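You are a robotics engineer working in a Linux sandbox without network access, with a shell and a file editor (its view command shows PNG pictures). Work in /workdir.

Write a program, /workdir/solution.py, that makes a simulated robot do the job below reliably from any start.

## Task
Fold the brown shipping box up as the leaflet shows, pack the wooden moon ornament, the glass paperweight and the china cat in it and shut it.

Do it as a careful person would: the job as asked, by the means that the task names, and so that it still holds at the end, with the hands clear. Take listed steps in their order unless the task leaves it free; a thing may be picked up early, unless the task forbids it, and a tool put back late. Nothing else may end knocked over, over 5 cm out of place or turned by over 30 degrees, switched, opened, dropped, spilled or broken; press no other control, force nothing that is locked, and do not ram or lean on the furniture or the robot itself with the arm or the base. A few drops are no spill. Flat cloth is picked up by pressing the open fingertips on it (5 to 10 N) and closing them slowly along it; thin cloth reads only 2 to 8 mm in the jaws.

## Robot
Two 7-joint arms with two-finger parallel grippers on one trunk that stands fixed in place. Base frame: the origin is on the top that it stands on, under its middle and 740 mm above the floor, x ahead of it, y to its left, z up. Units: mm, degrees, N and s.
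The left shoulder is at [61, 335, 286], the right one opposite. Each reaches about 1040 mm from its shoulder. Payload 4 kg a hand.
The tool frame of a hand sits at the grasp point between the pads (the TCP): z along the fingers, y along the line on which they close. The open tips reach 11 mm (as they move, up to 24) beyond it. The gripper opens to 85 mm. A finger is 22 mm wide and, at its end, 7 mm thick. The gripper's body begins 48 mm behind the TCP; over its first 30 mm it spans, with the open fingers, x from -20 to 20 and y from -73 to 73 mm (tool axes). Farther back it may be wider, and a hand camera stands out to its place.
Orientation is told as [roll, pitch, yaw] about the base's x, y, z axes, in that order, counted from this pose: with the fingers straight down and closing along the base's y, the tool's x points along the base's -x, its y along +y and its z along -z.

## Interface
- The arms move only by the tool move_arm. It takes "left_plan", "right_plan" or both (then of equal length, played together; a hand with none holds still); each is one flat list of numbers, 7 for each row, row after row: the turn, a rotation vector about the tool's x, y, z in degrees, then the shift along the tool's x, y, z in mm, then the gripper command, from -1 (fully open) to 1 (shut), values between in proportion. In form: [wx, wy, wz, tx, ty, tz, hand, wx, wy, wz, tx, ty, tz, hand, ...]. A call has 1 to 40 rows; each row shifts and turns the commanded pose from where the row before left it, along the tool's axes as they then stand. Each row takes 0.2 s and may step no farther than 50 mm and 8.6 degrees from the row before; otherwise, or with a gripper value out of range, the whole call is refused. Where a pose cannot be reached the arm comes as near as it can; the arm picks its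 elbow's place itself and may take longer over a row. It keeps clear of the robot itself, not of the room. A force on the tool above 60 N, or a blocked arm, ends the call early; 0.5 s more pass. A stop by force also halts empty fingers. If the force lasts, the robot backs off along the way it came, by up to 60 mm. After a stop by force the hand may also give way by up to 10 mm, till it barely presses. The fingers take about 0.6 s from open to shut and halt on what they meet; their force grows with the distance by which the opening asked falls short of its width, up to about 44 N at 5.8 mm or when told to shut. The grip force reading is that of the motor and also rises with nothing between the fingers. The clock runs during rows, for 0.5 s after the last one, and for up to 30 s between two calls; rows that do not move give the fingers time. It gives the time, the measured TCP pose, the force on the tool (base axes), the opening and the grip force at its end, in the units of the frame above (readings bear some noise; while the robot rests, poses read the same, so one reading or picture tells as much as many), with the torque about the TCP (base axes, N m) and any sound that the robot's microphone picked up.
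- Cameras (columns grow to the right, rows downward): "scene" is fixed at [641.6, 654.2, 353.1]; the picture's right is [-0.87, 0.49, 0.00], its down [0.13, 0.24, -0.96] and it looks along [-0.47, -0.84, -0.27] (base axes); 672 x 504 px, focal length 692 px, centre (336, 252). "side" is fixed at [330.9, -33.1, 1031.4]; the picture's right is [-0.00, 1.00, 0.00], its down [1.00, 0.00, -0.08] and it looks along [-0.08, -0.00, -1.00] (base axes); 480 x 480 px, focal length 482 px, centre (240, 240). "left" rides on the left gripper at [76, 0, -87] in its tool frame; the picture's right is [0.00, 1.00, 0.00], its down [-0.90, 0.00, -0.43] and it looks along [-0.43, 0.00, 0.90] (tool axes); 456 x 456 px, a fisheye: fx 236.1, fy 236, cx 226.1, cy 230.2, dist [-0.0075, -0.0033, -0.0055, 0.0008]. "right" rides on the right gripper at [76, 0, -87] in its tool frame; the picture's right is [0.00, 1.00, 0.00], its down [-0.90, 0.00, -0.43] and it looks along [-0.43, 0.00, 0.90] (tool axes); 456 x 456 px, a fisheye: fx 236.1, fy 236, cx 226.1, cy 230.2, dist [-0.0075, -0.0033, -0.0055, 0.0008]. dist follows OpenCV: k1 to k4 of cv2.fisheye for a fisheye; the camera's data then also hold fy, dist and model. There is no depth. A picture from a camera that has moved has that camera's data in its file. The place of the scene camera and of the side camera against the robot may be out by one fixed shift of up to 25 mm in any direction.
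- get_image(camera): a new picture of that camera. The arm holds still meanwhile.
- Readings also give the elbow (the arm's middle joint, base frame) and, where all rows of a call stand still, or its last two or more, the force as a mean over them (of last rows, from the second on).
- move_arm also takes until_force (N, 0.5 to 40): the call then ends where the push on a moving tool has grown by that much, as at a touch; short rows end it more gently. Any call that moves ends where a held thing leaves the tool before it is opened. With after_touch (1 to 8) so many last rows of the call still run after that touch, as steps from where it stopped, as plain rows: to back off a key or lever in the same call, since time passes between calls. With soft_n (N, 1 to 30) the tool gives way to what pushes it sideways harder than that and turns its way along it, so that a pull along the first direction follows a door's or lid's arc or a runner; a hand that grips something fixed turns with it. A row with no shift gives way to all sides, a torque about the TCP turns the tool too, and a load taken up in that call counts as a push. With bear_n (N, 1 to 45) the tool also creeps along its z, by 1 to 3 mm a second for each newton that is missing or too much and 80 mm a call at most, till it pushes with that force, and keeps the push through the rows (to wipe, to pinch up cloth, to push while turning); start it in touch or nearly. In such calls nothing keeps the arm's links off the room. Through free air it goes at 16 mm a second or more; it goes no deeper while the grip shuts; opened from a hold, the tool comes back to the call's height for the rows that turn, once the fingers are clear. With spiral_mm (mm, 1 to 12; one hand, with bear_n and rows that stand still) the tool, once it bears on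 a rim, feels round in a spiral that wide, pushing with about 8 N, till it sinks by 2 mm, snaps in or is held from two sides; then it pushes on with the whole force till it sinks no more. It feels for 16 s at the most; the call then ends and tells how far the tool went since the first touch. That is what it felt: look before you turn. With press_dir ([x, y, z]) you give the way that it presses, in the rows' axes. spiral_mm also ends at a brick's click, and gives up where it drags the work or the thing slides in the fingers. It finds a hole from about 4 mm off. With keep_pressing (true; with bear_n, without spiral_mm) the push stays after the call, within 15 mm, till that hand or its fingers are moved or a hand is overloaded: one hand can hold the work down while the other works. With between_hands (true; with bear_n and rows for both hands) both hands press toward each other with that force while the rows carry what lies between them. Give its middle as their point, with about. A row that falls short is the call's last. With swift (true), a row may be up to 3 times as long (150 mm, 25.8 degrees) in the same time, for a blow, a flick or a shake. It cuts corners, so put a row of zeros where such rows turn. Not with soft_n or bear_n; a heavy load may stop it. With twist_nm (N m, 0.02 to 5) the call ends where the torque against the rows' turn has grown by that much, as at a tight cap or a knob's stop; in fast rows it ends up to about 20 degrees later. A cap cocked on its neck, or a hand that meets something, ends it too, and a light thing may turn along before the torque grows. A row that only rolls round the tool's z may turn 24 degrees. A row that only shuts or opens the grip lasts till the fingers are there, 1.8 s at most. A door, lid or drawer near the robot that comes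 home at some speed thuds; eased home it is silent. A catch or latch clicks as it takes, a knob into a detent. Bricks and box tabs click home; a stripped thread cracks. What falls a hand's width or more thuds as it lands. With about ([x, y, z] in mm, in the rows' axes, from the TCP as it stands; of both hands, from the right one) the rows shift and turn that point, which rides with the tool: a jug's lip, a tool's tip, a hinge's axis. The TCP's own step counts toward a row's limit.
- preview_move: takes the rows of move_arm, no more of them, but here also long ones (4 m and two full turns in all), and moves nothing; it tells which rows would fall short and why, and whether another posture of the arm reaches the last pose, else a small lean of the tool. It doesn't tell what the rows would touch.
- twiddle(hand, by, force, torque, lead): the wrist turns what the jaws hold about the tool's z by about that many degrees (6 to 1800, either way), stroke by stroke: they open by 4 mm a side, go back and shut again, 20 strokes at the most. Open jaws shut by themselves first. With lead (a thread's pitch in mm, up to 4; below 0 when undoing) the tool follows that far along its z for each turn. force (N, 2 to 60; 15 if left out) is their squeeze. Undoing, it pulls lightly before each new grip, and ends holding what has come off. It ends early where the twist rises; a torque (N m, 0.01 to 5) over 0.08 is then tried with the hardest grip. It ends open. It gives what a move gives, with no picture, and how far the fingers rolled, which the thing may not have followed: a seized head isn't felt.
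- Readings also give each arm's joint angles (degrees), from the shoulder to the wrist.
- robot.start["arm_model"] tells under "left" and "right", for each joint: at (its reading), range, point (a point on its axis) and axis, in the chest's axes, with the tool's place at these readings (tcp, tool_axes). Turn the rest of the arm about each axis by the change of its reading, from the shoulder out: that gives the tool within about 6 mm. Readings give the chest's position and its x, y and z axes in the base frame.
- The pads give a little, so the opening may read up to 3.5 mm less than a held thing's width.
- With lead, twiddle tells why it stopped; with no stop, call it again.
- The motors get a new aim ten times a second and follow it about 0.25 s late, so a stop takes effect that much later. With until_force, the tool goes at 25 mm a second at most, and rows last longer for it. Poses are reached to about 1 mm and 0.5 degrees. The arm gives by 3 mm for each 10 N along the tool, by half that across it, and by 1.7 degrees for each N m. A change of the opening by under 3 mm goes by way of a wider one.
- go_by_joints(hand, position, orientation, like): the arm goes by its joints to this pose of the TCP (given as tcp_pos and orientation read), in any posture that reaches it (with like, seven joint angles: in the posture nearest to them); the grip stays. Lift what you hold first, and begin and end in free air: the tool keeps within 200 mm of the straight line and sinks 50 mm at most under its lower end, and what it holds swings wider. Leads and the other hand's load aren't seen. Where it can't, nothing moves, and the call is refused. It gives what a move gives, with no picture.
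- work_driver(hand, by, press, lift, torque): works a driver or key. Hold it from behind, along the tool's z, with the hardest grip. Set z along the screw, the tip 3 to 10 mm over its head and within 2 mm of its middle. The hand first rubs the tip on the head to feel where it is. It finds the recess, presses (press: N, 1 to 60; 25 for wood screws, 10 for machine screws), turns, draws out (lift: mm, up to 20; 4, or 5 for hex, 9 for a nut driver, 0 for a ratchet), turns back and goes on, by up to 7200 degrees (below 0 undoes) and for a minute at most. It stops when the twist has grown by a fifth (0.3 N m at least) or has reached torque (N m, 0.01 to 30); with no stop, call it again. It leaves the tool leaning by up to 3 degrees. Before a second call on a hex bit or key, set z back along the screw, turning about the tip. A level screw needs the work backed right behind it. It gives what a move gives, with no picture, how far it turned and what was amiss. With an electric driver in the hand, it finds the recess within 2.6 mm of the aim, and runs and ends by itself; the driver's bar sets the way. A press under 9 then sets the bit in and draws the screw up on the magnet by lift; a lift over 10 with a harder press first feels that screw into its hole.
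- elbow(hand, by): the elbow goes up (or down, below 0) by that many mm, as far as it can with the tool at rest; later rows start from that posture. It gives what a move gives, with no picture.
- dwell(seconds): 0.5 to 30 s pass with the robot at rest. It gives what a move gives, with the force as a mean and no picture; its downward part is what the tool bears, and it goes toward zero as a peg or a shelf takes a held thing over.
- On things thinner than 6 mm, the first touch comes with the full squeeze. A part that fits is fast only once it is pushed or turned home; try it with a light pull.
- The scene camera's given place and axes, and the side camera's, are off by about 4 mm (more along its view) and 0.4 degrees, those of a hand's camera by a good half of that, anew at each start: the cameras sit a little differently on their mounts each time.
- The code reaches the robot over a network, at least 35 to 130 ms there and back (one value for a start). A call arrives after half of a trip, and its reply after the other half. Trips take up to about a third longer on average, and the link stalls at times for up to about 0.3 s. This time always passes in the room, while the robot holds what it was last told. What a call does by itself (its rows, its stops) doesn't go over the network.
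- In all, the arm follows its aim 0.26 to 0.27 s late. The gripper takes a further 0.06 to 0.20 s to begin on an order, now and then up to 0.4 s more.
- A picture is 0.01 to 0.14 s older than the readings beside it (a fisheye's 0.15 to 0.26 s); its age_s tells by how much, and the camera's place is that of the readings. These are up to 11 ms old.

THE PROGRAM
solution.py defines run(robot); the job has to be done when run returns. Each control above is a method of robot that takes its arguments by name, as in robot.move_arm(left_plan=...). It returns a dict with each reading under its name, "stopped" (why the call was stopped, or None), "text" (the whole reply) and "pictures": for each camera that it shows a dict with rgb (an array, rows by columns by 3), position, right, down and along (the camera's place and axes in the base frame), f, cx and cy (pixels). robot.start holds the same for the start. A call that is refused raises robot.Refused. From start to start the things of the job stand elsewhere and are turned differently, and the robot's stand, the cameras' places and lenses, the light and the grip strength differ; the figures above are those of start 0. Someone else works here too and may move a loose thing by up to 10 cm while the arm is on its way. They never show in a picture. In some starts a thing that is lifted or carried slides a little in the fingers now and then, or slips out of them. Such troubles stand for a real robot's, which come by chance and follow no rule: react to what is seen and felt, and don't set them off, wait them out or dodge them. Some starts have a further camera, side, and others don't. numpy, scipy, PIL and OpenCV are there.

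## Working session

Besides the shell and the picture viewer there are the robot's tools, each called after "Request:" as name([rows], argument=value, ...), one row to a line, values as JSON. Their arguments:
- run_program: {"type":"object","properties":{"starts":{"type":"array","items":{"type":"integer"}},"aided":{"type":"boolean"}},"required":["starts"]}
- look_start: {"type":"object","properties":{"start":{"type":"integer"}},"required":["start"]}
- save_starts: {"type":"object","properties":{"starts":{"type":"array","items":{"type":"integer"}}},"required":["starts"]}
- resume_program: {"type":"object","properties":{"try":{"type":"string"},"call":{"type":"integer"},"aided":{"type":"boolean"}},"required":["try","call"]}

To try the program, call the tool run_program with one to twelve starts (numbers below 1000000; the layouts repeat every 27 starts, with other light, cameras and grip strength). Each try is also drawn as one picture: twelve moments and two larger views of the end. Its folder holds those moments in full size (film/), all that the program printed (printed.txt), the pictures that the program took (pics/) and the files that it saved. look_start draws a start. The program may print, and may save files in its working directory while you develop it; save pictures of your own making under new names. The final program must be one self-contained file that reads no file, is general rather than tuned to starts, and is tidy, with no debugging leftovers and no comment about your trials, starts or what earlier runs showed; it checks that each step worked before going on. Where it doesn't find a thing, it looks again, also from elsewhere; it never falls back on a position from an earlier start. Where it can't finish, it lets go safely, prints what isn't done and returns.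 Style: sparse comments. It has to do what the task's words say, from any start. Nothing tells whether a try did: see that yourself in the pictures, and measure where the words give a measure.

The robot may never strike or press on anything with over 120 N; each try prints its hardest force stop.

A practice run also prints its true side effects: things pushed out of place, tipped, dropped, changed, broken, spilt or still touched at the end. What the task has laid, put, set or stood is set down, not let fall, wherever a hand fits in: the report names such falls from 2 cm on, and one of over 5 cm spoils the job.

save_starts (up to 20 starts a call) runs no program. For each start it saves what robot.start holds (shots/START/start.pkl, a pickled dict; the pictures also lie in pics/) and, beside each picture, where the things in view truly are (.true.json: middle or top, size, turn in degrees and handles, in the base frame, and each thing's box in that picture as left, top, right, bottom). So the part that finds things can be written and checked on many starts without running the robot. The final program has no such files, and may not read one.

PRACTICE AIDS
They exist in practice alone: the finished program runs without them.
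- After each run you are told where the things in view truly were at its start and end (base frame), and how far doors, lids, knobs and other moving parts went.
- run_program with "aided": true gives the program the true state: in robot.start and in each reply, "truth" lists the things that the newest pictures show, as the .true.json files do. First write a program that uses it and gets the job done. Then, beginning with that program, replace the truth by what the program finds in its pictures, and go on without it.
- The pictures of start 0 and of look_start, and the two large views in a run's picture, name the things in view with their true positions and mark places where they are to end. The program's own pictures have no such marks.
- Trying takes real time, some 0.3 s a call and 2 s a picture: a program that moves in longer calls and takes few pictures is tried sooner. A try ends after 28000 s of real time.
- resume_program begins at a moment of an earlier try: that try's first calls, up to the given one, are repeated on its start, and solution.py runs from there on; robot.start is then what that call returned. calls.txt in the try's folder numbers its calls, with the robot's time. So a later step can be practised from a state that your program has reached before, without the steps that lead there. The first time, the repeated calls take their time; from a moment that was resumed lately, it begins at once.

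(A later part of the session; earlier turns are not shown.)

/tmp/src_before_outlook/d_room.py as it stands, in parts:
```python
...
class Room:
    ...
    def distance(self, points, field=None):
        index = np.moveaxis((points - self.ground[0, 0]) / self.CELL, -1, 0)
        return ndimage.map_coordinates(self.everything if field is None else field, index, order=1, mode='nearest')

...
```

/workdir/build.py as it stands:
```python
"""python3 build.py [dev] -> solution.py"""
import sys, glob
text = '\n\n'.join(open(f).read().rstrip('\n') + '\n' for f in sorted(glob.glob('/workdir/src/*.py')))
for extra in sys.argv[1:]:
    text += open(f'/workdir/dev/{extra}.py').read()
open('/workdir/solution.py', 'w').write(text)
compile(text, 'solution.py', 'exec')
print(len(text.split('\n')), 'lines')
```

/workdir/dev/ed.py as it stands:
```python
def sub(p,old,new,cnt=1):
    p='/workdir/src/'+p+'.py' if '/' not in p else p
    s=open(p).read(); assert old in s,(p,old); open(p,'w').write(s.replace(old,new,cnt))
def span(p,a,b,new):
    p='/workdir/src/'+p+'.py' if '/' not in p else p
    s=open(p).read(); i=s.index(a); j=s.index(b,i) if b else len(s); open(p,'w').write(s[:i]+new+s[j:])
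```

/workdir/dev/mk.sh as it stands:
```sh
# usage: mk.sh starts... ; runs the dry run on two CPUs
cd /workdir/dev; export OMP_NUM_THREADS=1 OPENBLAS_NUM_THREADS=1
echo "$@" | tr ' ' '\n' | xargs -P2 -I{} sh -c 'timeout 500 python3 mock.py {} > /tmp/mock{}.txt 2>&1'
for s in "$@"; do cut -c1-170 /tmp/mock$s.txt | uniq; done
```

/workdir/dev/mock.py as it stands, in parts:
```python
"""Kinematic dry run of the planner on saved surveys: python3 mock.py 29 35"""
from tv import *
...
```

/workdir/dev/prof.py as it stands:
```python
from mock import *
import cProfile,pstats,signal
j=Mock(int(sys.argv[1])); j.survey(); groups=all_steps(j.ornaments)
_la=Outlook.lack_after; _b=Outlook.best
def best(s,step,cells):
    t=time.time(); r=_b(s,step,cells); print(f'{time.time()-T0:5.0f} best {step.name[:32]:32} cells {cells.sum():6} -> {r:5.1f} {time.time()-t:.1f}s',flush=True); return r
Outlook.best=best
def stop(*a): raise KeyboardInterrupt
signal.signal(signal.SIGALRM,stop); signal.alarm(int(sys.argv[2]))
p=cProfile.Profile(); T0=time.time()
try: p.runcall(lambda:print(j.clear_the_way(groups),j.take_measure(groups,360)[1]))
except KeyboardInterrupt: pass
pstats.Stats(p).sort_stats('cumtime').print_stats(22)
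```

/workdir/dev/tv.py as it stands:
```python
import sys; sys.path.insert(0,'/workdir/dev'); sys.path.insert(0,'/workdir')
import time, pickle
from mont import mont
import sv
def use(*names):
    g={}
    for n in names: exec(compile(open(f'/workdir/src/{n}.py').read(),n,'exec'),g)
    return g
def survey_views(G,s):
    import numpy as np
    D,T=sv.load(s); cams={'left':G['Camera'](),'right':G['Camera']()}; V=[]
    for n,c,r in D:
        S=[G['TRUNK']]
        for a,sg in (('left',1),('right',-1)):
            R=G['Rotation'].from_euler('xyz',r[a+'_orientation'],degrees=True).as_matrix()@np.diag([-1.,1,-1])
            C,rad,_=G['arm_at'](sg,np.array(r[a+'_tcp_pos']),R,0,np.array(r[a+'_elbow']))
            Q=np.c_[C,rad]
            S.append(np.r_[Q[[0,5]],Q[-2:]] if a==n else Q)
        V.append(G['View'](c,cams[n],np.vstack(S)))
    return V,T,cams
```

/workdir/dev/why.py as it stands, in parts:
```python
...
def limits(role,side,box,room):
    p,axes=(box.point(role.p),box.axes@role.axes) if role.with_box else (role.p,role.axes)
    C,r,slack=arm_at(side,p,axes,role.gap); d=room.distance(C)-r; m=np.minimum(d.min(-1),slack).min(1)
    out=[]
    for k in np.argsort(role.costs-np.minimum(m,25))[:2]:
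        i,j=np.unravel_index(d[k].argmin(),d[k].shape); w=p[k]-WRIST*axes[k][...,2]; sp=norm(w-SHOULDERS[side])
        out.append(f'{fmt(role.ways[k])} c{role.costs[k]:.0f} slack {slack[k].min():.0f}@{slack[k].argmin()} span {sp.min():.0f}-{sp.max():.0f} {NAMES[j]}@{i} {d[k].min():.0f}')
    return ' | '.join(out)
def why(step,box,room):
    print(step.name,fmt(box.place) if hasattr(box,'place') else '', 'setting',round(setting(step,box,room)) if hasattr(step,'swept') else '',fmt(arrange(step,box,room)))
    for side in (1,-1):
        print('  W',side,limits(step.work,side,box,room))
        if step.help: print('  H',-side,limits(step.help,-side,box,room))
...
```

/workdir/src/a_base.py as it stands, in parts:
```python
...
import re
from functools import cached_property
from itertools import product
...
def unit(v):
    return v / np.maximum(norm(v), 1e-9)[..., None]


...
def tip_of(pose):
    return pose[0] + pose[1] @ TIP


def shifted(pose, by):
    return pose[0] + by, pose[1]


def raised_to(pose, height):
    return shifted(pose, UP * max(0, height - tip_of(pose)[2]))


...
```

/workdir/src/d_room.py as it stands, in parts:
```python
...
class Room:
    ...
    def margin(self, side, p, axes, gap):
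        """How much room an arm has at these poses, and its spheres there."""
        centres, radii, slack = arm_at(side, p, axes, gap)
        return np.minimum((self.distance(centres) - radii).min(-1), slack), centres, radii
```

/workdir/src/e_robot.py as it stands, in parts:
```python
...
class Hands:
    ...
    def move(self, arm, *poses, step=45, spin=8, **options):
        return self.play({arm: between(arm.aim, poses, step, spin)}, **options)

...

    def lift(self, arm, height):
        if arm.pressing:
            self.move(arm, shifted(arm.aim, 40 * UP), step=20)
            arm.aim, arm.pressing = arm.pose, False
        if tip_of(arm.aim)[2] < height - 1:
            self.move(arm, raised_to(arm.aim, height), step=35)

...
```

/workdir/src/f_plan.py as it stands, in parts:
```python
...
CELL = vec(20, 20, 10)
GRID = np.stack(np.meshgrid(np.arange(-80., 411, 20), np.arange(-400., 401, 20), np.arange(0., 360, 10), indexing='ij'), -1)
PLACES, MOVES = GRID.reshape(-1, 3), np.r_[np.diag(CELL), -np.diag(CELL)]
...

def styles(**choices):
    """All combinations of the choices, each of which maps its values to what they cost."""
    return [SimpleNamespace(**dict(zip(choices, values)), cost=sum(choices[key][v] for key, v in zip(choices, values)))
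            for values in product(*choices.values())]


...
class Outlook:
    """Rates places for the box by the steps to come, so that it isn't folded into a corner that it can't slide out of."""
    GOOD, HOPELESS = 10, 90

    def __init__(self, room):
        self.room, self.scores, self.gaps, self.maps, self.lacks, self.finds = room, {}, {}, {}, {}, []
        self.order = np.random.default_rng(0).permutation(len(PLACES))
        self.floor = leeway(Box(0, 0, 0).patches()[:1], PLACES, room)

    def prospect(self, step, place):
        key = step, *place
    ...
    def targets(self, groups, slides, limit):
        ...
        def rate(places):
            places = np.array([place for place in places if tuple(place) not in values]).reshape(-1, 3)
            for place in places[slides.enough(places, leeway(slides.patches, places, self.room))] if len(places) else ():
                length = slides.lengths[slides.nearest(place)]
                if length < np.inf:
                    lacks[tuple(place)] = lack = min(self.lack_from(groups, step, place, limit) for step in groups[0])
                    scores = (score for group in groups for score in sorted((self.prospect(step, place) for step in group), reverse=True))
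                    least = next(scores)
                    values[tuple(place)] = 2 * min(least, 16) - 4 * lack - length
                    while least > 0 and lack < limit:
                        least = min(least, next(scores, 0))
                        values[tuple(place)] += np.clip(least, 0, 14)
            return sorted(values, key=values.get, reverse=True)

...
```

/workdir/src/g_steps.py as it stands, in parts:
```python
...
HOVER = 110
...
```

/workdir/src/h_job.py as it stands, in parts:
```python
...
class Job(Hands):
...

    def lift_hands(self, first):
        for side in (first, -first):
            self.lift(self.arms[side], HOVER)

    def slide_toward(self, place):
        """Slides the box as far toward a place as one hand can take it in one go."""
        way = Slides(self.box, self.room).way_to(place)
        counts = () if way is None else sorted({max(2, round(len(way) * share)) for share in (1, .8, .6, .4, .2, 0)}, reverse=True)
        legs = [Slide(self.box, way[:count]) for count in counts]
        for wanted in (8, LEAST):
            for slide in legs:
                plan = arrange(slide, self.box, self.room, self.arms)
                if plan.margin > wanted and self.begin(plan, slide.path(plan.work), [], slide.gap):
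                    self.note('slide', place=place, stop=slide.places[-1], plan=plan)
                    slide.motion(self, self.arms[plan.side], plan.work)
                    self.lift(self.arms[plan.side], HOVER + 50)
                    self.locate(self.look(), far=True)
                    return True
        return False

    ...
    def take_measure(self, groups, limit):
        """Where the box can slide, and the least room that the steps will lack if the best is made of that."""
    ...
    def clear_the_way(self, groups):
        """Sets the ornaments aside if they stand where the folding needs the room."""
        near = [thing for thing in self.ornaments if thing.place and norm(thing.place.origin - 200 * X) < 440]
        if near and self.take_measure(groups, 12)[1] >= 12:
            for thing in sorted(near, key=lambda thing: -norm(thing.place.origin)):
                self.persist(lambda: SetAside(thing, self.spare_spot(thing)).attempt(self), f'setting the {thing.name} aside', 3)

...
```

```bash
cd /workdir/dev; cat > e.py <<'EOF'
from ed import *
sub('d_room', "np.minimum((self.distance(centres) - radii).min(-1), slack)", "np.minimum((self.distance(centres) - radii)[..., :-1].min(-1), slack)")
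sub('/workdir/dev/why.py', "d=room.distance(C)-r;", "d=(room.distance(C)-r)[...,:-1];")
EOF
python3 e.py; export OMP_NUM_THREADS=1 OPENBLAS_NUM_THREADS=1; python3 prof.py 57 200 2>&1 | cut -c1-130 > /tmp/p.txt; wc -l /tmp/p.txt; grep " best " /tmp/p.txt | head -60 | cut -c1-80; tail -32 /tmp/p.txt | head -22
```

```text
315 /tmp/p.txt
    2 best folding the right side up        cells     52 ->   6.2 0.7s
    3 best folding the left side up         cells   1120 ->  15.6 0.5s
    4 best folding the right front ear in   cells    779 ->  11.9 0.4s
    4 best folding the left front ear in    cells    620 ->  14.2 0.4s
    5 best folding the right back ear in    cells    626 ->  12.6 0.5s
    5 best folding the left back ear in     cells    302 ->  15.5 0.5s
    6 best raising the front                cells    149 ->  14.8 0.2s
    7 best rolling the front over           cells    359 ->  13.4 1.4s
    8 best locking the front                cells    628 ->  15.1 0.2s
    9 best creasing the right wing          cells    756 ->  11.6 0.8s
    9 best creasing the left wing           cells    401 ->  16.5 0.3s
   11 best creasing the flap                cells    266 ->   8.8 1.8s
   11 best creasing the left wing           cells     97 ->  11.1 0.0s
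   11 best creasing the flap                cells     40 ->  13.6 0.1s
   12 best raising the back                 cells     31 ->   7.9 0.8s
   12 best packing the wooden moon ornament cells     81 ->  12.8 0.0s
   12 best packing the glass paperweight    cells     81 ->  19.3 0.0s
   12 best packing the china cat            cells     81 ->  13.6 0.0s
   13 best creasing the lid                 cells     81 ->  10.3 0.1s
   13 best tucking the wings in             cells   1052 ->  15.6 0.3s
   14 best shutting the lid                 cells   2571 ->  20.0 0.0s
   14 best creasing the flap                cells      5 -> -39.1 0.0s
   14 best creasing the left wing           cells     31 ->   3.0 0.2s
   14 best creasing the flap                cells    527 ->  13.6 0.0s
   14 best creasing the left wing           cells    337 ->  16.5 0.0s
   14 best creasing the left wing           cells     39 ->  18.0 0.0s
   14 best raising the back                 cells     31 ->   7.9 0.0s
   14 best creasing the left wing           cells     31 ->   3.0 0.0s
   14 best creasing the flap                cells    111 ->   4.3 0.6s
   15 best creasing the right wing          cells     13 ->  16.5 0.1s
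   15 best creasing the left wing           cells      4 ->   8.2 0.1s
   15 best creasing the flap                cells      4 ->  16.4 0.0s
   15 best creasing the left wing           cells     11 ->  10.8 0.0s
   15 best raising the back                 cells     26 ->   3.8 0.4s
   15 best creasing the right wing          cells      8 ->  16.5 0.0s
   15 best creasing the left wing           cells      2 ->  -3.1 0.0s
   15 best creasing the flap                cells      2 ->  16.4 0.0s
   15 best creasing the left wing           cells    518 ->  13.1 0.0s
   15 best creasing the right wing          cells    350 ->  11.6 0.0s
   15 best creasing the flap                cells    266 ->   8.8 0.0s
   15 best creasing the right wing          cells     39 ->  16.5 0.0s
   15 best creasing the flap                cells     20 ->  16.4 0.0s
   15 best raising the back                 cells     26 ->   3.8 0.0s
   15 best creasing the right wing          cells     13 ->  14.4 0.2s
   15 best creasing the flap                cells      7 ->   4.3 0.0s
   15 best creasing the flap                cells    406 ->  17.0 0.0s
   16 best creasing the right wing          cells    312 ->  11.6 0.0s
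   16 best creasing the right wing          cells     52 ->  16.5 0.0s
   16 best raising the back                 cells     26 ->   3.8 0.0s
   16 best creasing the right wing          cells     18 ->  14.4 0.0s
   16 best raising the back                 cells     12 ->  -8.1 0.2s
   16 best creasing the left wing           cells    188 ->  11.1 0.0s
   16 best creasing the right wing          cells     64 ->  10.5 0.2s
   16 best creasing the flap                cells     40 ->  13.6 0.0s
   16 best creasing the flap                cells      5 -> -39.1 0.0s
   16 best creasing the right wing          cells     31 ->  13.9 0.1s
   16 best creasing the flap                cells     18 -> -99.9 0.0s
   16 best creasing the flap                cells     73 ->  -2.7 0.1s
   16 best creasing the flap                cells     27 ->   6.1 0.2s
   16 best creasing the left wing           cells     31 -> -16.8 0.1s
   25 best folding the left side up         cells     52 ->  15.6 0.0s
None 2.145282393269264
         2781797 function calls (2781361 primitive calls) in 24.648 seconds

   Ordered by: cumulative time
   List reduced from 410 to 22 due to restriction <22>

   ncalls  tottime  percall  cumtime  percall filename:lineno(function)
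        1    0.000    0.000   24.648   24.648 /workdir/dev/prof.py:11(<lambda>)
        2    0.001    0.000   24.648   12.324 h_job:261(take_measure)
        1    0.000    0.000   24.603   24.603 h_job:271(clear_the_way)
    110/2    0.047    0.000   23.871   11.936 f_plan:213(lack)
    168/4    0.021    0.000   22.102    5.525 f_plan:226(lack_after)
      284    0.011    0.000   19.590    0.069 /workdir/dev/prof.py:5(best)
      284    0.171    0.001   19.545    0.069 f_plan:194(best)
    13102    0.126    0.000   19.264    0.001 f_plan:166(prospect)
     1082    0.622    0.001   18.151    0.017 f_plan:69(arrange)
     3747    0.244    0.000    9.552    0.003 f_plan:48(rate)
     3747    0.194    0.000    8.837    0.002 d_room:152(margin)
     3747    1.607    0.000    6.612    0.002 b_model:115(arm_at)
     4989    3.987    0.001    4.814    0.001 b_model:151(apart)
```

```bash
cd /workdir/dev; sed -i 's/take_measure(groups, 12)\[1\] >= 12/take_measure(groups, 4)[1] >= 4/' ../src/h_job.py; sed -i 's/python3 mock.py/python3 -u mock.py/' mk.sh; time bash mk.sh 57 62
```

```text
== 57 3
Before folding the right back ear in: there is no room for it.
Stopped, as repeated tries failed. Not done: folding the right back ear in, raising the front, rolling the front over, locking the front, creasing the right wing, creasin
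options folding the right side up 2 10 (((35,140,180),2)) > (35,140,180) m20
options folding the right side up 2 8 (((240,440,145),2)) > (240,440,145) m18
options folding the right front ear in 2 2 ()
options folding the right front ear in 16 2 ()
options folding the right front ear in 360 400 (((240,430,145),400))
options folding the right back ear in 360 400 (((265,510,140),400))
options folding the right back ear in 360 400 (((325,510,135),400))
options folding the right back ear in 360 400 (((325,520,130),400))
margins [20, 20, 20, 17, 18, -999, -999, -999, -999, -999]
worst [22, 7, 21, 23, 17, 18, 22] rows 545 cpu 47
== 62 8
Before creasing the lid: there is no room for it.
Stopped, as repeated tries failed. Not done: creasing the lid, tucking the wings in, shutting the lid.
options folding the right side up 0 0 ()
options folding the right side up 0 6 (((50,-160,30),0)) > (40,100,150) m20 > (20,20,100) m13 > (20,-40,70) m13 > (50,-160,30) m19
options folding the right front ear in 0 0 ()
options folding the left front ear in 0 40 (((210,-155,70),0)) > (210,-155,70) m11
options folding the left front ear in 0 0 ()
options raising the front 0 0 ()
options rolling the front over 0 0 ()
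options locking the front 0 0 ()
options creasing the right wing 0 40 (((440,-200,90),0)) > (440,-200,90) m13
options creasing the right wing 0 0 ()
options creasing the left wing 0 0 ()
options raising the back 0 0 ()
options packing the wooden moon ornament 0 0 ()
options packing the glass paperweight 0 0 ()
options packing the china cat 0 0 ()
options creasing the lid 124 157 (((440,-180,90),156))
margins [11, 20, 20, 20, 20, 20, 20, 16, 20, 16, 18, 20, 20, 20, 20, 20, 19, 20, 20, -26, -26, -26, -26, -26]
worst [-1, -1, -1, 2, 27, 20, 11, 16, 9, 15, 18, 13, 29, 20, 21, 22, 0, -1, -1, 6] rows 2370 cpu 91
real	1m32.065s
user	2m18.423s
sys	0m2.839s
```

```bash
cd /workdir/dev; python3 -c "
import cv2,numpy as np
cv2.imwrite('/tmp/m.png',np.vstack([cv2.imread(f'/tmp/mock{s}.png') for s in (57,62)]))"
```

```text
(no output)
```

View /tmp/m.png

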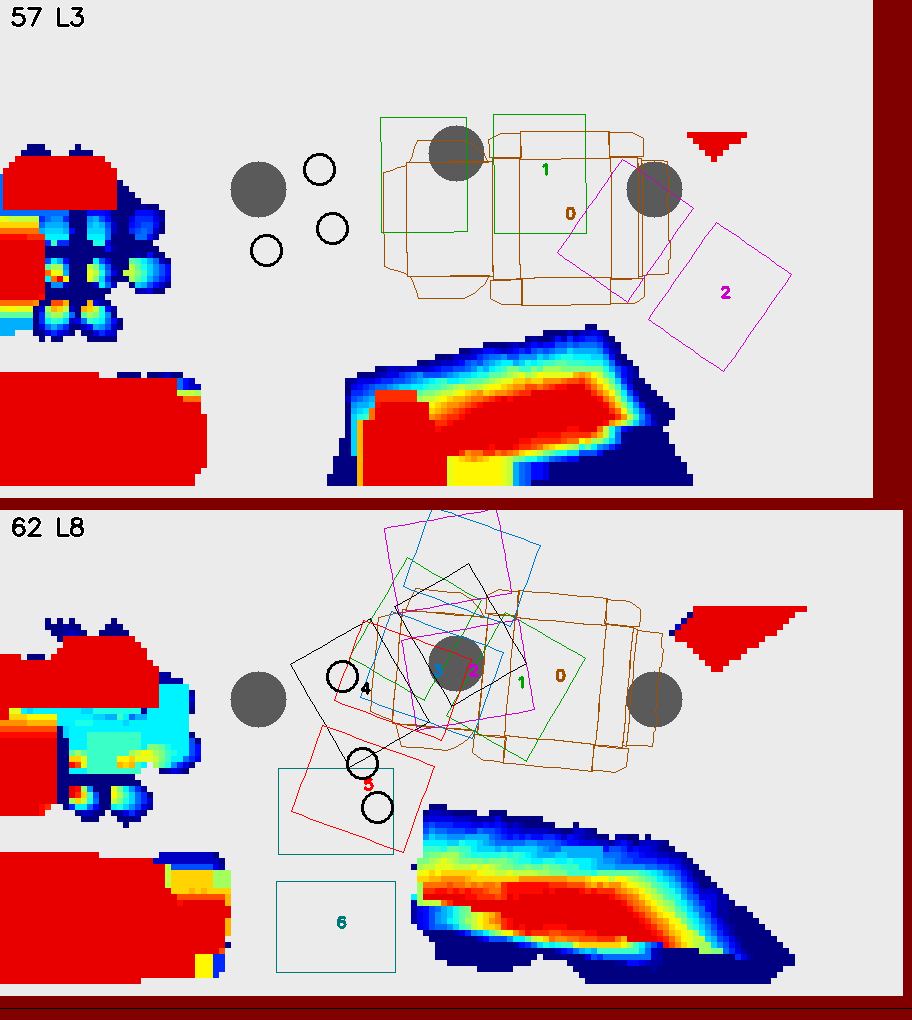

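```bash
cd /workdir/dev; cat > e.py <<'EOF'
from ed import *
sub('f_plan', "np.arange(-80., 411, 20), np.arange(-400., 401, 20)", "np.arange(-60., 481, 20), np.arange(-520., 521, 20)")
sub('f_plan', "GOOD, HOPELESS = 10, 90", "GOOD, HOPELESS = 7, 90")
sub('f_plan', "places = np.array([place for place in places if tuple(place) not in values]).reshape(-1, 3)",
 "places = np.array([place for place in places if tuple(place) not in values and on_grid(place)]).reshape(-1, 3)")
sub('f_plan', "def styles(**choices):", '''def on_grid(place):
    return (PLACES[0, :2] <= place[:2]).all() and (place[:2] <= PLACES[-1, :2]).all()


def styles(**choices):''')
sub('h_job', "take_measure(groups, 4)[1] >= 4", "take_measure(groups, 2)[1] >= 2")
sub('/workdir/dev/mk.sh', "cut -c1-170 /tmp/mock$s.txt | uniq", "grep -v ' ()$' /tmp/mock$s.txt | sed 's/^options //; s/folding the //; s/creasing the //' | cut -c1-170 | uniq")
EOF
python3 e.py; time bash mk.sh 57 62 77 35
```

```text
== 57 3
The box is folded, packed and shut.
right side up 0 40 (((315,460,120),0)) > (315,460,120) m10
right wing 0 40 (((450,510,110),0)) > (450,510,110) m20
raising the back 0 40 (((290,440,60),0)) > (290,440,60) m20
tucking the wings in 0 40 (((300,440,90),0)) > (300,440,90) m20
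margins [5, 20, 16, 20, 20, 19, 20, 18, 20, 20, 20, 20, 20, 15, 20, 20, 20, 17, 20]
worst [4, 23, 16, 20, 24, 22, 29, 18, 22, 20, 21, 22, 24, 0, 0, 0, 7, 17, 23] rows 1729 cpu 87
== 62 8
The box is folded, packed and shut.
right front ear in 0 11 (((-20,150,165),0)) > (-20,150,165) m20
left back ear in 0 40 (((110,-135,60),0)) > (20,20,110) m16 > (40,-20,40) m18 > (110,-135,60) m20
right wing 0 20 (((440,-220,90),0)) > (440,-220,90) m13
lid 0 40 (((380,-220,80),0)) > (380,-220,80) m14
tucking the wings in 0 40 (((260,-200,125),0)) > (260,-200,125) m20
margins [11, 20, 20, 20, 12, 20, 20, 20, 20, 20, 15, 14, 20, 20, 20, 20, 17, 20, 20, 20, 20, 20]
worst [-1, -1, -1, 26, 12, 21, 17, 15, 23, -10, 9, 9, 5, 24, 20, 20, 0, -1, -1, 19, 20, 22] rows 2766 cpu 115
== 77 23
The box is folded, packed and shut.
right side up 0 6 (((0,140,187),0)) > (0,140,187) m20
right side up 0 40 (((20,140,148),0)) > (20,140,148) m13
right front ear in 0 40 (((-40,150,200),0)) > (-40,150,200) m13
raising the front 2 42 (((55,100,150),1)) > (55,100,150) m11
rolling the front over 0 40 (((235,-220,60),0)) > (100,-80,50) m19 > (235,-220,60) m13
flap 0 40 (((330,-230,70),0)) > (330,-230,70) m20
tucking the wings in 0 40 (((240,-220,130),0)) > (240,-220,130) m20
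margins [20, 20, 20, 20, 20, 20, 20, 20, 20, 10, 20, 20, 20, 16, 20, 19, 20, 20, 20, 20, 20, 20]
worst [-1, -1, -1, -55, 13, 25, 4, 10, 11, 5, 22, 25, 7, 8, 25, -16, -1, -1, -1, 20, 21, 25] rows 2669 cpu 108
== 35 8
The box is folded, packed and shut.
right side up 0 40 (((30,-180,20),0)) > (40,100,150) m20
right front ear in 0 11 (((-40,175,185),0)) > (-40,175,185) m18
raising the front 1 41 (((60,100,145),0)) > (60,120,150) m10 > (60,100,145) m20
rolling the front over 0 40 (((80,140,115),0)) > (80,140,115) m20
right wing 0 40 (((440,-220,90),0)) > (440,-220,90) m10
lid 0 40 (((380,-220,80),0)) > (380,-220,80) m17
tucking the wings in 0 40 (((260,-200,125),0)) > (260,-200,125) m20
margins [12, 20, 20, 20, 7, 20, 20, 19, 20, 16, 18, 20, 20, 20, 20, 20, 17, 20, 19, 20, 20, 20]
worst [-1, -1, 0, 9, 7, 12, 23, 19, 10, 9, 10, 6, 27, 21, 21, 20, -1, 0, -1, 21, 20, 22] rows 2750 cpu 115
real	3m52.331s
user	6m58.179s
sys	0m4.376s
```

```bash
cd /workdir/dev; cat > e.py <<'EOF'
from ed import *
span('h_job', "    def lift_hands(self, first):", "    def slide_toward(", '''    def lift_hands(self, first):
        """Lifts one hand after the other, slanting away from the other arm if that is in the way."""
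        for side, slant in product((first, -first), (0, 45)):
            arm = self.arms[side]
            if arm.pressing or tip_of(arm.aim)[2] < HOVER - 15:
                away = unit((arm.aim[0] - self.arms[-side].aim[0]) * (1, 1, 0))
                with suppress(Trouble):
                    self.lift(arm, HOVER, slant * away)

''')
sub('e_robot', "    def lift(self, arm, height):", "    def lift(self, arm, height, aside=0):")
sub('e_robot', "self.move(arm, raised_to(arm.aim, height), step=35)", "self.move(arm, shifted(raised_to(arm.aim, height), aside), step=35)")
sub('a_base', "from functools import", "from contextlib import suppress\nfrom functools import")
EOF
python3 e.py; cd ..; python3 build.py patch; cat res.sh; cat last.sh; cat lg.sh
```

```text
2324 lines
# usage: res.sh RUN CALL NGROUPS [experiment file]
cd /workdir; python3 build.py patch resume $4 >/dev/null; echo "RESUME = ('$1', $2, $3)" >> solution.py
# usage: last.sh [n] [pattern to drop]
cd /workdir; date; for d in $(ls -d runs/* | tail -${1:-1}); do echo $d; grep -v -E "${2:-locate|choose}" $d/log.txt | sed -E 's/ \[[^]]*\] TRUE/ TRUE/; s/plan=\{score=[^ ]* //; s/ (RS|LS|RFE|LFE|RBE|LBE)=(8[3-9]|9[0-3])//g; s/(folding|creasing) the //' | cut -c1-170 | tail -${3:-70}; done
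# usage: lg.sh RUN FROM TO [drop pattern] [width]
cd /workdir; awk -v a=$2 -v b=$3 '{n=substr($1,2)+0; if (n>=a && n<=b) print}' runs/$1*/log.txt | grep -v "every row" | grep -v -E "${4:-locate|choose}" | sed -E 's/plan=\{score=[^ ]* //; s/ (RS|LS|RFE|LFE|RBE|LBE)=(8[4-9]|9[0-3])//g; s/(folding|creasing) the //' | sed -E "s/(left|right) hand (would fall short|out of reach, approached as far as the arm can): row [0-9, ]+/\1/; s/ \(1 is at the shoulder\)//; s/another posture of the arm reaches the last pose/other/" | cut -c1-${5:-190}
```

Request:
run_program(starts=[57,62,77,74,75,71], aided=true)

```text
start 57: the program ran to its end; ended at 1090 s after 635 calls; force stops 0; side effects: none; picture: runs/069_start57/film.png
truly, at the start (base frame, mm): brown shipping box middle [109.0, 180.0, 2.0], turned -179.0 degrees; wooden moon ornament middle [28.0, -228.0, 14.0], turned -98.0 degrees; brown shipping box inside top [109.0, 178.0, 3.0], turned -179.0 degrees; glass paperweight middle [127.0, -206.0, 16.0], turned -61.0 degrees; china cat middle [162.0, -316.0, 14.0], turned 48.0 degrees; leaflet middle [432.0, 49.0, 133.0], turned -78.0 degrees; leaflet middle [474.0, -660.0, 133.0], turned -90.0 degrees; tall tower middle [275.0, -595.0, 39.0], turned -90.0 degrees; wide tower middle [195.0, -520.0, 47.0], turned -90.0 degrees; short tower middle [195.0, -595.0, 28.0], turned -90.0 degrees; model tree middle [115.0, -520.0, 22.0], turned -90.0 degrees; large dome middle [115.0, -595.0, 30.0], turned -90.0 degrees
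truly, at the end (base frame, mm): brown shipping box middle [295.0, 440.0, 2.0], turned 90.0 degrees; wooden moon ornament middle [310.0, 377.0, 17.0], turned -91.0 degrees; brown shipping box inside top [293.0, 440.0, 3.0], turned 90.0 degrees; glass paperweight middle [314.0, 498.0, 19.0], turned -23.0 degrees; china cat middle [269.0, 440.0, 17.0], turned -9.0 degrees; leaflet middle [432.0, 49.0, 133.0], turned -78.0 degrees; brown shipping box left lid wing middle [292.0, 344.0, 27.0], turned to 87.6 degrees (shut 90.0, open 0.0); brown shipping box left side middle [294.0, 340.0, 24.0], turned to 89.6 degrees (shut 90.0, open 0.0); brown shipping box left front ear middle [368.0, 369.0, 24.0], turned to 89.6 degrees (shut 90.0, open 0.0); brown shipping box left back ear middle [221.0, 366.0, 24.0], turned to 90.1 degrees (shut 90.0, open 0.0); brown shipping box wall top middle [368.0, 439.0, 47.0], turned to 86.1 degrees (shut 90.0, open 0.0); brown shipping box lid middle [290.0, 440.0, 44.0], turned to 91.1 degrees (shut 90.0, open 0.0); brown shipping box inner wall middle [364.0, 439.0, 25.0], turned to 92.9 degrees (shut 90.0, open 0.0); brown shipping box lid flap middle [359.0, 439.0, 24.0], turned to 97.0 degrees (shut 90.0, open 0.0); brown shipping box front wall middle [372.0, 439.0, 24.0], turned to 89.4 degrees (shut 90.0, open 0.0); brown shipping box back wall middle [218.0, 440.0, 24.0], turned to 90.6 degrees (shut 90.0, open 0.0)
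truly, parts that move: brown shipping box left side turns from 90 (shut) to 0 (open) degrees: 0 at the start, 0 to 151.6 on the way, 89.6 at the end; brown shipping box left front ear turns from 90 (shut) to 0 (open) degrees: -0 at the start, -48.3 to 161.8 on the way, 89.6 at the end; brown shipping box left back ear turns from 90 (shut) to 0 (open) degrees: 0 at the start, -48.3 to 152.2 on the way, 90.1 at the end; brown shipping box left lid wing turns from 90 (shut) to 0 (open) degrees: 0 at the start, 0 to 91.7 on the way, 87.6 at the end; brown shipping box front wall turns from 90 (shut) to 0 (open) degrees: -0 at the start, -0 to 91 on the way, 89.4 at the end; brown shipping box lid flap turns from 90 (shut) to 0 (open) degrees: 0 at the start, -0.1 to 168.7 on the way, 97 at the end; brown shipping box back wall turns from 90 (shut) to 0 (open) degrees: -0 at the start, -0.3 to 90.6 on the way, 90.6 at the end; brown shipping box lid turns from 90 (shut) to 0 (open) degrees: 0 at the start, -0.7 to 91.1 on the way, 91.1 at the end
While packing the china cat: it was moved.
Before packing the china cat: the box is not where it was.
While packing the china cat: it was moved.
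Before packing the china cat: the box is not where it was.
While packing the china cat: the fingers missed it.
Before packing the china cat: the box is not where it was.
The box is folded, packed and shut.

start 62: the program ran to its end; ended at 945 s after 516 calls; force stops 0; side effects: none; picture: runs/069_start62/film.png
truly, at the start (base frame, mm): brown shipping box middle [30.0, 165.0, 2.0], turned 175.0 degrees; wooden moon ornament middle [168.0, -156.0, 14.0], turned -3.0 degrees; brown shipping box inside top [30.0, 163.0, 3.0], turned 175.0 degrees; glass paperweight middle [27.0, -187.0, 16.0], turned 34.0 degrees; china cat middle [242.0, -130.0, 14.0], turned -100.0 degrees; leaflet middle [376.0, 149.0, 133.0], turned -100.0 degrees; brown shipping box left front ear middle [160.0, 255.0, 2.0], turned to -0.0 degrees (shut 90.0, open 0.0); leaflet middle [424.0, -610.0, 133.0], turned -90.0 degrees; brown shipping box left side middle [151.0, 154.0, 2.0], turned to 0.0 degrees (shut 90.0, open 0.0)
truly, at the end (base frame, mm): brown shipping box middle [78.0, 140.0, 2.0], turned 115.0 degrees; wooden moon ornament middle [239.0, 600.0, 14.0], turned 0.0 degrees; brown shipping box inside top [76.0, 139.0, 3.0], turned 115.0 degrees; glass paperweight middle [-33.0, 627.0, 16.0], turned 19.0 degrees; china cat middle [337.0, 508.0, 14.0], turned -120.0 degrees; leaflet middle [376.0, 149.0, 133.0], turned -100.0 degrees; brown shipping box inner wall middle [174.0, 185.0, 39.0], turned to 26.0 degrees (shut 90.0, open 0.0); brown shipping box wall top middle [186.0, 191.0, 18.0], turned to 82.0 degrees (shut 90.0, open 0.0); brown shipping box left front ear middle [174.0, 107.0, 24.0], turned to 90.9 degrees (shut 90.0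, open 0.0); brown shipping box front wall middle [167.0, 182.0, 8.0], turned to 16.1 degrees (shut 90.0, open 0.0); brown shipping box right front ear middle [115.0, 235.0, 24.0], turned to 87.0 degrees (shut 90.0, open 0.0); brown shipping box left side middle [120.0, 50.0, 24.0], turned to 89.4 degrees (shut 90.0, open 0.0); brown shipping box right side middle [36.0, 229.0, 24.0], turned to 90.2 degrees (shut 90.0, open 0.0)
truly, parts that move: brown shipping box left front ear turns from 90 (shut) to 0 (open) degrees: -0 at the start, -61.9 to 158.4 on the way, 90.9 at the end; brown shipping box left side turns from 90 (shut) to 0 (open) degrees: 0 at the start, 0 to 155.5 on the way, 89.4 at the end; brown shipping box left back ear turns from 90 (shut) to 0 (open) degrees: 0 at the start, -61.8 to 157.5 on the way, 90.1 at the end; brown shipping box left lid wing turns from 90 (shut) to 0 (open) degrees: 0 at the start, 0 to 0 on the way, 0 at the end; brown shipping box lid flap turns from 90 (shut) to 0 (open) degrees: 0 at the start, 0 to 0 on the way, 0 at the end; brown shipping box lid turns from 90 (shut) to 0 (open) degrees: 0 at the start, -0.3 to 0.6 on the way, 0 at the end; brown shipping box back wall turns from 90 (shut) to 0 (open) degrees: -0 at the start, -0.1 to 0.4 on the way, -0 at the end; brown shipping box right lid wing turns from 90 (shut) to 0 (open) degrees: 0 at the start, 0 to 0.1 on the way, 0.1 at the end
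Before rolling the front over: the box was moved.
Before locking the front: the box was moved.
While locking the front: the inner wall would not come to the front.
While locking the front: the inner wall would not come to the front.
While locking the front: the inner wall would not come to the front.
While locking the front: the hand felt nothing where it should have.
Stopped, as repeated tries failed. Not done: locking the front, creasing the right wing, creasing the left wing, creasing the flap, raising the back, packing the wooden moon ornament, packing the glass paperweight, packing the china cat, creasing the lid, tucking the wings in, shutting the lid.

start 77: the program ran to its end; ended at 966 s after 559 calls; force stops 0; side effects: none; picture: runs/069_start77/film.png
truly, at the start (base frame, mm): brown shipping box middle [10.0, 166.0, 2.0], turned -173.0 degrees; wooden moon ornament middle [216.0, -253.0, 14.0], turned -92.0 degrees; brown shipping box inside top [10.0, 164.0, 3.0], turned -173.0 degrees; glass paperweight middle [237.0, -141.0, 16.0], turned 67.0 degrees; china cat middle [77.0, -180.0, 14.0], turned 15.0 degrees; leaflet middle [359.0, 133.0, 133.0], turned -87.0 degrees; brown shipping box left back ear middle [142.0, 82.0, 2.0], turned to 0.0 degrees (shut 90.0, open 0.0); brown shipping box left side middle [131.0, 180.0, 2.0], turned to 0.0 degrees (shut 90.0, open 0.0); brown shipping box left lid wing middle [144.0, -16.0, 2.0], turned to 0.0 degrees (shut 90.0, open 0.0); brown shipping box left front ear middle [118.0, 281.0, 2.0], turned to -0.0 degrees (shut 90.0, open 0.0); leaflet middle [424.0, -610.0, 133.0], turned -90.0 degrees
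truly, at the end (base frame, mm): brown shipping box middle [79.0, 157.0, 2.0], turned 110.0 degrees; wooden moon ornament middle [268.0, 570.0, 14.0], turned -91.0 degrees; brown shipping box inside top [77.0, 156.0, 3.0], turned 110.0 degrees; glass paperweight middle [386.0, 573.0, 16.0], turned 18.0 degrees; china cat middle [182.0, 630.0, 14.0], turned -52.0 degrees; leaflet middle [359.0, 133.0, 133.0], turned -87.0 degrees; brown shipping box inner wall middle [180.0, 193.0, 37.0], turned to 36.1 degrees (shut 90.0, open 0.0); brown shipping box wall top middle [192.0, 198.0, 15.0], turned to 75.1 degrees (shut 90.0, open 0.0); brown shipping box left front ear middle [171.0, 112.0, 28.0], turned to 93.4 degrees (shut 90.0, open 0.0); brown shipping box front wall middle [172.0, 190.0, 7.0], turned to 13.4 degrees (shut 90.0, open 0.0); brown shipping box right front ear middle [124.0, 252.0, 28.0], turned to 87.3 degrees (shut 90.0, open 0.0); brown shipping box left side middle [113.0, 61.0, 24.0], turned to 82.5 degrees (shut 90.0, open 0.0); brown shipping box right side middle [44.0, 253.0, 24.0], turned to 82.2 degrees (shut 90.0, open 0.0)
truly, parts that move: brown shipping box left back ear turns from 90 (shut) to 0 (open) degrees: 0 at the start, -49.4 to 132.1 on the way, 75.2 at the end; brown shipping box left side turns from 90 (shut) to 0 (open) degrees: 0 at the start, 0 to 151.9 on the way, 82.5 at the end; brown shipping box left lid wing turns from 90 (shut) to 0 (open) degrees: 0 at the start, 0 to 0.2 on the way, 0.2 at the end; brown shipping box left front ear turns from 90 (shut) to 0 (open) degrees: -0 at the start, -49.4 to 163.2 on the way, 93.4 at the end; brown shipping box lid flap turns from 90 (shut) to 0 (open) degrees: 0 at the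 start, 0 to 0.1 on the way, 0.1 at the end; brown shipping box lid turns from 90 (shut) to 0 (open) degrees: 0 at the start, -0.4 to 0.6 on the way, -0.4 at the end; brown shipping box right lid wing turns from 90 (shut) to 0 (open) degrees: 0 at the start, 0 to 0.1 on the way, 0.1 at the end; brown shipping box front wall turns from 90 (shut) to 0 (open) degrees: -0 at the start, -0.1 to 90.5 on the way, 13.4 at the end
While locking the front: the inner wall would not come to the front.
While locking the front: the hand felt nothing where it should have.
While locking the front: the hand felt nothing where it should have.
While locking the front: the hand felt nothing where it should have.
While locking the front: the hand felt nothing where it should have.
Stopped, as repeated tries failed. Not done: locking the front, creasing the right wing, creasing the left wing, creasing the flap, raising the back, packing the wooden moon ornament, packing the glass paperweight, packing the china cat, creasing the lid, tucking the wings in, shutting the lid.

start 74: the program ran to its end; ended at 870 s after 487 calls; force stops 0; side effects: none; picture: runs/069_start74/film.png
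truly, at the start (base frame, mm): brown shipping box middle [57.0, 163.0, 2.0], turned -176.0 degrees; wooden moon ornament middle [94.0, -236.0, 14.0], turned 22.0 degrees; brown shipping box inside top [57.0, 162.0, 3.0], turned -176.0 degrees; glass paperweight middle [225.0, -214.0, 16.0], turned -108.0 degrees; china cat middle [1.0, -201.0, 14.0], turned 54.0 degrees; leaflet middle [432.0, 99.0, 133.0], turned -80.0 degrees; leaflet middle [474.0, -660.0, 133.0], turned -90.0 degrees; tall tower middle [275.0, -595.0, 39.0], turned -90.0 degrees; wide tower middle [195.0, -520.0, 47.0], turned -90.0 degrees; short tower middle [195.0, -595.0, 28.0], turned -90.0 degrees; model tree middle [115.0, -520.0, 22.0], turned -90.0 degrees; large dome middle [115.0, -595.0, 30.0], turned -90.0 degrees; large dome middle [115.0, -670.0, 30.0], turned -90.0 degrees
truly, at the end (base frame, mm): brown shipping box middle [200.0, 33.0, 2.0], turned 20.0 degrees; wooden moon ornament middle [94.0, -236.0, 14.0], turned 22.0 degrees; brown shipping box inside top [199.0, 34.0, 3.0], turned 20.0 degrees; glass paperweight middle [225.0, -214.0, 16.0], turned -108.0 degrees; china cat middle [1.0, -201.0, 14.0], turned 54.0 degrees; leaflet middle [432.0, 99.0, 133.0], turned -80.0 degrees; brown shipping box inner wall middle [237.0, -69.0, 40.0], turned to 49.9 degrees (shut 90.0, open 0.0); brown shipping box right back ear middle [242.0, 130.0, 24.0], turned to 83.9 degrees (shut 90.0, open 0.0); brown shipping box right side middle [292.0, 67.0, 24.0], turned to 89.9 degrees (shut 90.0, open 0.0); brown shipping box wall top middle [242.0, -80.0, 19.0], turned to 57.8 degrees (shut 90.0, open 0.0); brown shipping box right front ear middle [292.0, -12.0, 24.0], turned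 to 87.5 degrees (shut 90.0, open 0.0); brown shipping box front wall middle [234.0, -59.0, 8.0], turned to 17.7 degrees (shut 90.0, open 0.0); brown shipping box right lid wing middle [236.0, 256.0, 2.0], turned to 0.2 degrees (shut 90.0, open 0.0); brown shipping box left front ear middle [160.0, -62.0, 24.0], turned to 86.8 degrees (shut 90.0, open 0.0); brown shipping box back wall middle [165.0, 126.0, 2.0], turned to 0.2 degrees (shut 90.0, open 0.0); brown shipping box lid middle [132.0, 214.0, 2.0], turned to -0.2 degrees (shut 90.0, open 0.0)
truly, parts that move: brown shipping box left side turns from 90 (shut) to 0 (open) degrees: 0 at the start, 0 to 155.8 on the way, 89.5 at the end; brown shipping box left front ear turns from 90 (shut) to 0 (open) degrees: -0 at the start, -62.8 to 151.3 on the way, 86.8 at the end; brown shipping box left back ear turns from 90 (shut) to 0 (open) degrees: 0 at the start, -62.8 to 158.7 on the way, 90.5 at the end; brown shipping box left lid wing turns from 90 (shut) to 0 (open) degrees: 0 at the start, 0 to 0.1 on the way, 0.1 at the end; brown shipping box lid flap turns from 90 (shut) to 0 (open) degrees: 0 at the start, 0 to 0 on the way, 0 at the end; brown shipping box back wall turns from 90 (shut) to 0 (open) degrees: -0 at the start, -0.2 to 0.5 on the way, 0.2 at the end; brown shipping box lid turns from 90 (shut) to 0 (open) degrees: 0 at the start, -0.6 to 0.2 on the way, -0.2 at the end; brown shipping box right side turns from 90 (shut) to 0 (open) degrees: 0 at the start, 0 to 156.5 on the way, 89.9 at the end
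Before folding the right side up: the arms would not reach.
Before raising the front: the arms would not reach.
While locking the front: the inner wall would not come to the front.
While locking the front: the inner wall would not come to the front.
While locking the front: the inner wall would not come to the front.
While locking the front: the inner wall would not come to the front.
While locking the front: the hand felt nothing where it should have.
Stopped, as repeated tries failed. Not done: locking the front, creasing the right wing, creasing the left wing, creasing the flap, raising the back, packing the wooden moon ornament, packing the glass paperweight, packing the china cat, creasing the lid, tucking the wings in, shutting the lid.

start 75: the program ran to its end; ended at 848 s after 495 calls; force stops 0; side effects: none; picture: runs/069_start75/film.png
truly, at the start (base frame, mm): brown shipping box middle [199.0, 119.0, 2.0], turned -34.0 degrees; wooden moon ornament middle [104.0, 557.0, 14.0], turned 116.0 degrees; brown shipping box inside top [200.0, 121.0, 3.0], turned -34.0 degrees; glass paperweight middle [249.0, 530.0, 16.0], turned -83.0 degrees; china cat middle [314.0, 630.0, 14.0], turned 141.0 degrees; brown shipping box right side middle [300.0, 52.0, 2.0], turned to 0.0 degrees (shut 90.0, open 0.0); brown shipping box right back ear middle [355.0, 134.0, 2.0], turned to 0.0 degrees (shut 90.0, open 0.0); brown shipping box right front ear middle [244.0, -33.0, 2.0], turned to -0.0 degrees (shut 90.0, open 0.0); brown shipping box lid flap middle [355.0, 355.0, 2.0], turned to 0.0 degrees (shut 90.0, open 0.0); brown shipping box right lid wing middle [400.0, 221.0, 2.0], turned to 0.0 degrees (shut 90.0, open 0.0);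 brown shipping box back wall middle [254.0, 202.0, 2.0], turned to -0.0 degrees (shut 90.0, open 0.0); brown shipping box front wall middle [144.0, 37.0, 2.0], turned to -0.0 degrees (shut 90.0, open 0.0); brown shipping box wall top middle [130.0, 15.0, 2.0], turned to -0.0 degrees (shut 90.0, open 0.0); brown shipping box inner wall middle [116.0, -6.0, 2.0], turned to 0.0 degrees (shut 90.0, open 0.0); brown shipping box left lid wing middle [214.0, 345.0, 2.0], turned to 0.0 degrees (shut 90.0, open 0.0); brown shipping box lid middle [306.0, 280.0, 2.0], turned to -0.0 degrees (shut 90.0, open 0.0)
truly, at the end (base frame, mm): brown shipping box middle [252.0, -1.0, 2.0], turned 9.0 degrees; wooden moon ornament middle [206.0, -29.0, 17.0], turned 9.0 degrees; brown shipping box inside top [252.0, 0.0, 3.0], turned 9.0 degrees; glass paperweight middle [313.0, -9.0, 19.0], turned -52.0 degrees; china cat middle [255.0, 29.0, 17.0], turned 136.0 degrees; brown shipping box wall top middle [264.0, -74.0, 47.0], turned to 90.2 degrees (shut 90.0, open 0.0); brown shipping box right back ear middle [313.0, 83.0, 24.0], turned to 90.0 degrees (shut 90.0, open 0.0); brown shipping box front wall middle [265.0, -77.0, 24.0], turned to 89.3 degrees (shut 90.0, open 0.0); brown shipping box inner wall middle [263.0, -70.0, 24.0], turned to 88.9 degrees (shut 90.0, open 0.0); brown shipping box lid flap middle [263.0, -65.0, 26.0], turned to 97.5 degrees (shut 90.0, open 0.0); brown shipping box back wall middle [240.0, 74.0, 24.0], turned to 90.5 degrees (shut 90.0, open 0.0); brown shipping box lid middle [251.0, 3.0, 45.0], turned to 90.6 degrees (shut 90.0, open 0.0); brown shipping box right lid wing middle [346.0, 16.0, 28.0], turned to 87.6 degrees (shut 90.0,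 open 0.0); brown shipping box right side middle [350.0, 15.0, 24.0], turned to 89.6 degrees (shut 90.0, open 0.0); brown shipping box left front ear middle [194.0, -85.0, 24.0], turned to 89.6 degrees (shut 90.0, open 0.0); brown shipping box left back ear middle [167.0, 59.0, 24.0], turned to 90.0 degrees (shut 90.0, open 0.0)
truly, parts that move: brown shipping box right side turns from 90 (shut) to 0 (open) degrees: 0 at the start, 0 to 151.3 on the way, 89.6 at the end; brown shipping box right back ear turns from 90 (shut) to 0 (open) degrees: 0 at the start, -47.3 to 148.8 on the way, 90 at the end; brown shipping box right front ear turns from 90 (shut) to 0 (open) degrees: -0 at the start, -47.3 to 154.2 on the way, 89.6 at the end; brown shipping box lid flap turns from 90 (shut) to 0 (open) degrees: 0 at the start, 0 to 169.8 on the way, 97.5 at the end; brown shipping box right lid wing turns from 90 (shut) to 0 (open) degrees: 0 at the start, 0 to 95.8 on the way, 87.6 at the end; brown shipping box back wall turns from 90 (shut) to 0 (open) degrees: -0 at the start, -0.3 to 90.6 on the way, 90.5 at the end; brown shipping box front wall turns from 90 (shut) to 0 (open) degrees: -0 at the start, -0 to 90.6 on the way, 89.3 at the end; brown shipping box wall top turns from 90 (shut) to 0 (open) degrees: -0 at the start, -0 to 97.3 on the way, 90.2 at the end
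The box is folded, packed and shut.

start 71: the program ran to its end; ended at 882 s after 512 calls; force stops 0; side effects: none; picture: runs/069_start71/film.png
truly, at the start (base frame, mm): brown shipping box middle [184.0, 147.0, 2.0], turned -10.0 degrees; wooden moon ornament middle [158.0, 597.0, 14.0], turned -8.0 degrees; brown shipping box inside top [184.0, 149.0, 3.0], turned -10.0 degrees; glass paperweight middle [352.0, 532.0, 16.0], turned -74.0 degrees; china cat middle [261.0, 494.0, 14.0], turned 14.0 degrees; brown shipping box right front ear middle [286.0, 26.0, 2.0], turned to -0.0 degrees (shut 90.0, open 0.0); brown shipping box right side middle [304.0, 127.0, 2.0], turned to 0.0 degrees (shut 90.0, open 0.0); brown shipping box front wall middle [167.0, 50.0, 2.0], turned to -0.0 degrees (shut 90.0, open 0.0); brown shipping box wall top middle [163.0, 24.0, 2.0], turned to -0.0 degrees (shut 90.0, open 0.0); brown shipping box inner wall middle [158.0, -1.0, 2.0], turned to 0.0 degrees (shut 90.0, open 0.0); model tree middle [235.0, 770.0, 22.0], turned 90.0 degrees; brown shipping box right back ear middle [321.0, 224.0, 2.0], turned to 0.0 degrees (shut 90.0, open 0.0); brown shipping box lid flap middle [232.0, 426.0, 2.0], turned to 0.0 degrees (shut 90.0, open 0.0); small dome middle [315.0, 845.0, 26.0], turned 90.0 degrees; wide tower middle [155.0, 770.0, 47.0], turned 90.0 degrees; brown shipping box right lid wing middle [328.0, 322.0, 2.0], turned to 0.0 degrees (shut 90.0, open 0.0)
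truly, at the end (base frame, mm): brown shipping box middle [292.0, 52.0, 2.0], turned 11.0 degrees; wooden moon ornament middle [242.0, 28.0, 17.0], turned 11.0 degrees; brown shipping box inside top [292.0, 54.0, 3.0], turned 11.0 degrees; glass paperweight middle [353.0, 47.0, 19.0], turned -69.0 degrees; china cat middle [283.0, 83.0, 17.0], turned 9.0 degrees; brown shipping box right back ear middle [350.0, 139.0, 24.0], turned to 90.0 degrees (shut 90.0, open 0.0); brown shipping box lid middle [291.0, 57.0, 43.0], turned to 92.2 degrees (shut 90.0, open 0.0); brown shipping box back wall middle [277.0, 127.0, 24.0], turned to 90.5 degrees (shut 90.0, open 0.0); brown shipping box wall top middle [307.0, -20.0, 47.0], turned to 89.7 degrees (shut 90.0, open 0.0); brown shipping box right lid wing middle [385.0, 74.0, 26.0], turned to 87.6 degrees (shut 90.0, open 0.0); brown shipping box right side middle [389.0, 72.0, 24.0], turned to 89.9 degrees (shut 90.0, open 0.0); brown shipping box left back ear middle [206.0, 110.0, 24.0], turned to 90.0 degrees (shut 90.0, open 0.0); brown shipping box front wall middle [307.0, -23.0, 24.0], turned to 89.3 degrees (shut 90.0, open 0.0); brown shipping box inner wall middle [306.0, -16.0, 24.0], turned to 89.4 degrees (shut 90.0, open 0.0); brown shipping box left front ear middle [238.0, -33.0, 24.0], turned to 89.6 degrees (shut 90.0, open 0.0); brown shipping box lid flap middle [304.0, -9.0, 22.0], turned to 101.3 degrees (shut 90.0, open 0.0)
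truly, parts that move: brown shipping box right front ear turns from 90 (shut) to 0 (open) degrees: -0 at the start, -58.6 to 152 on the way, 89.6 at the end; brown shipping box right side turns from 90 (shut) to 0 (open) degrees: 0 at the start, 0 to 154.5 on the way, 89.9 at the end; brown shipping box front wall turns from 90 (shut) to 0 (open) degrees: -0 at the start, -0 to 90.6 on the way, 89.3 at the end; brown shipping box wall top turns from 90 (shut) to 0 (open) degrees: -0 at the start, -0.3 to 96.6 on the way, 89.7 at the end; brown shipping box inner wall turns from 90 (shut) to 0 (open) degrees: 0 at the start, 0 to 109 on the way, 89.4 at the end; brown shipping box right back ear turns from 90 (shut) to 0 (open) degrees: 0 at the start, -58.6 to 149.6 on the way, 90 at the end; brown shipping box lid flap turns from 90 (shut) to 0 (open) degrees: 0 at the start, 0 to 171.4 on the way, 101.3 at the end; brown shipping box right lid wing turns from 90 (shut) to 0 (open) degrees: 0 at the start, 0 to 99.2 on the way, 87.6 at the end
While packing the glass paperweight: it was moved.
The box is folded, packed and shut.
```

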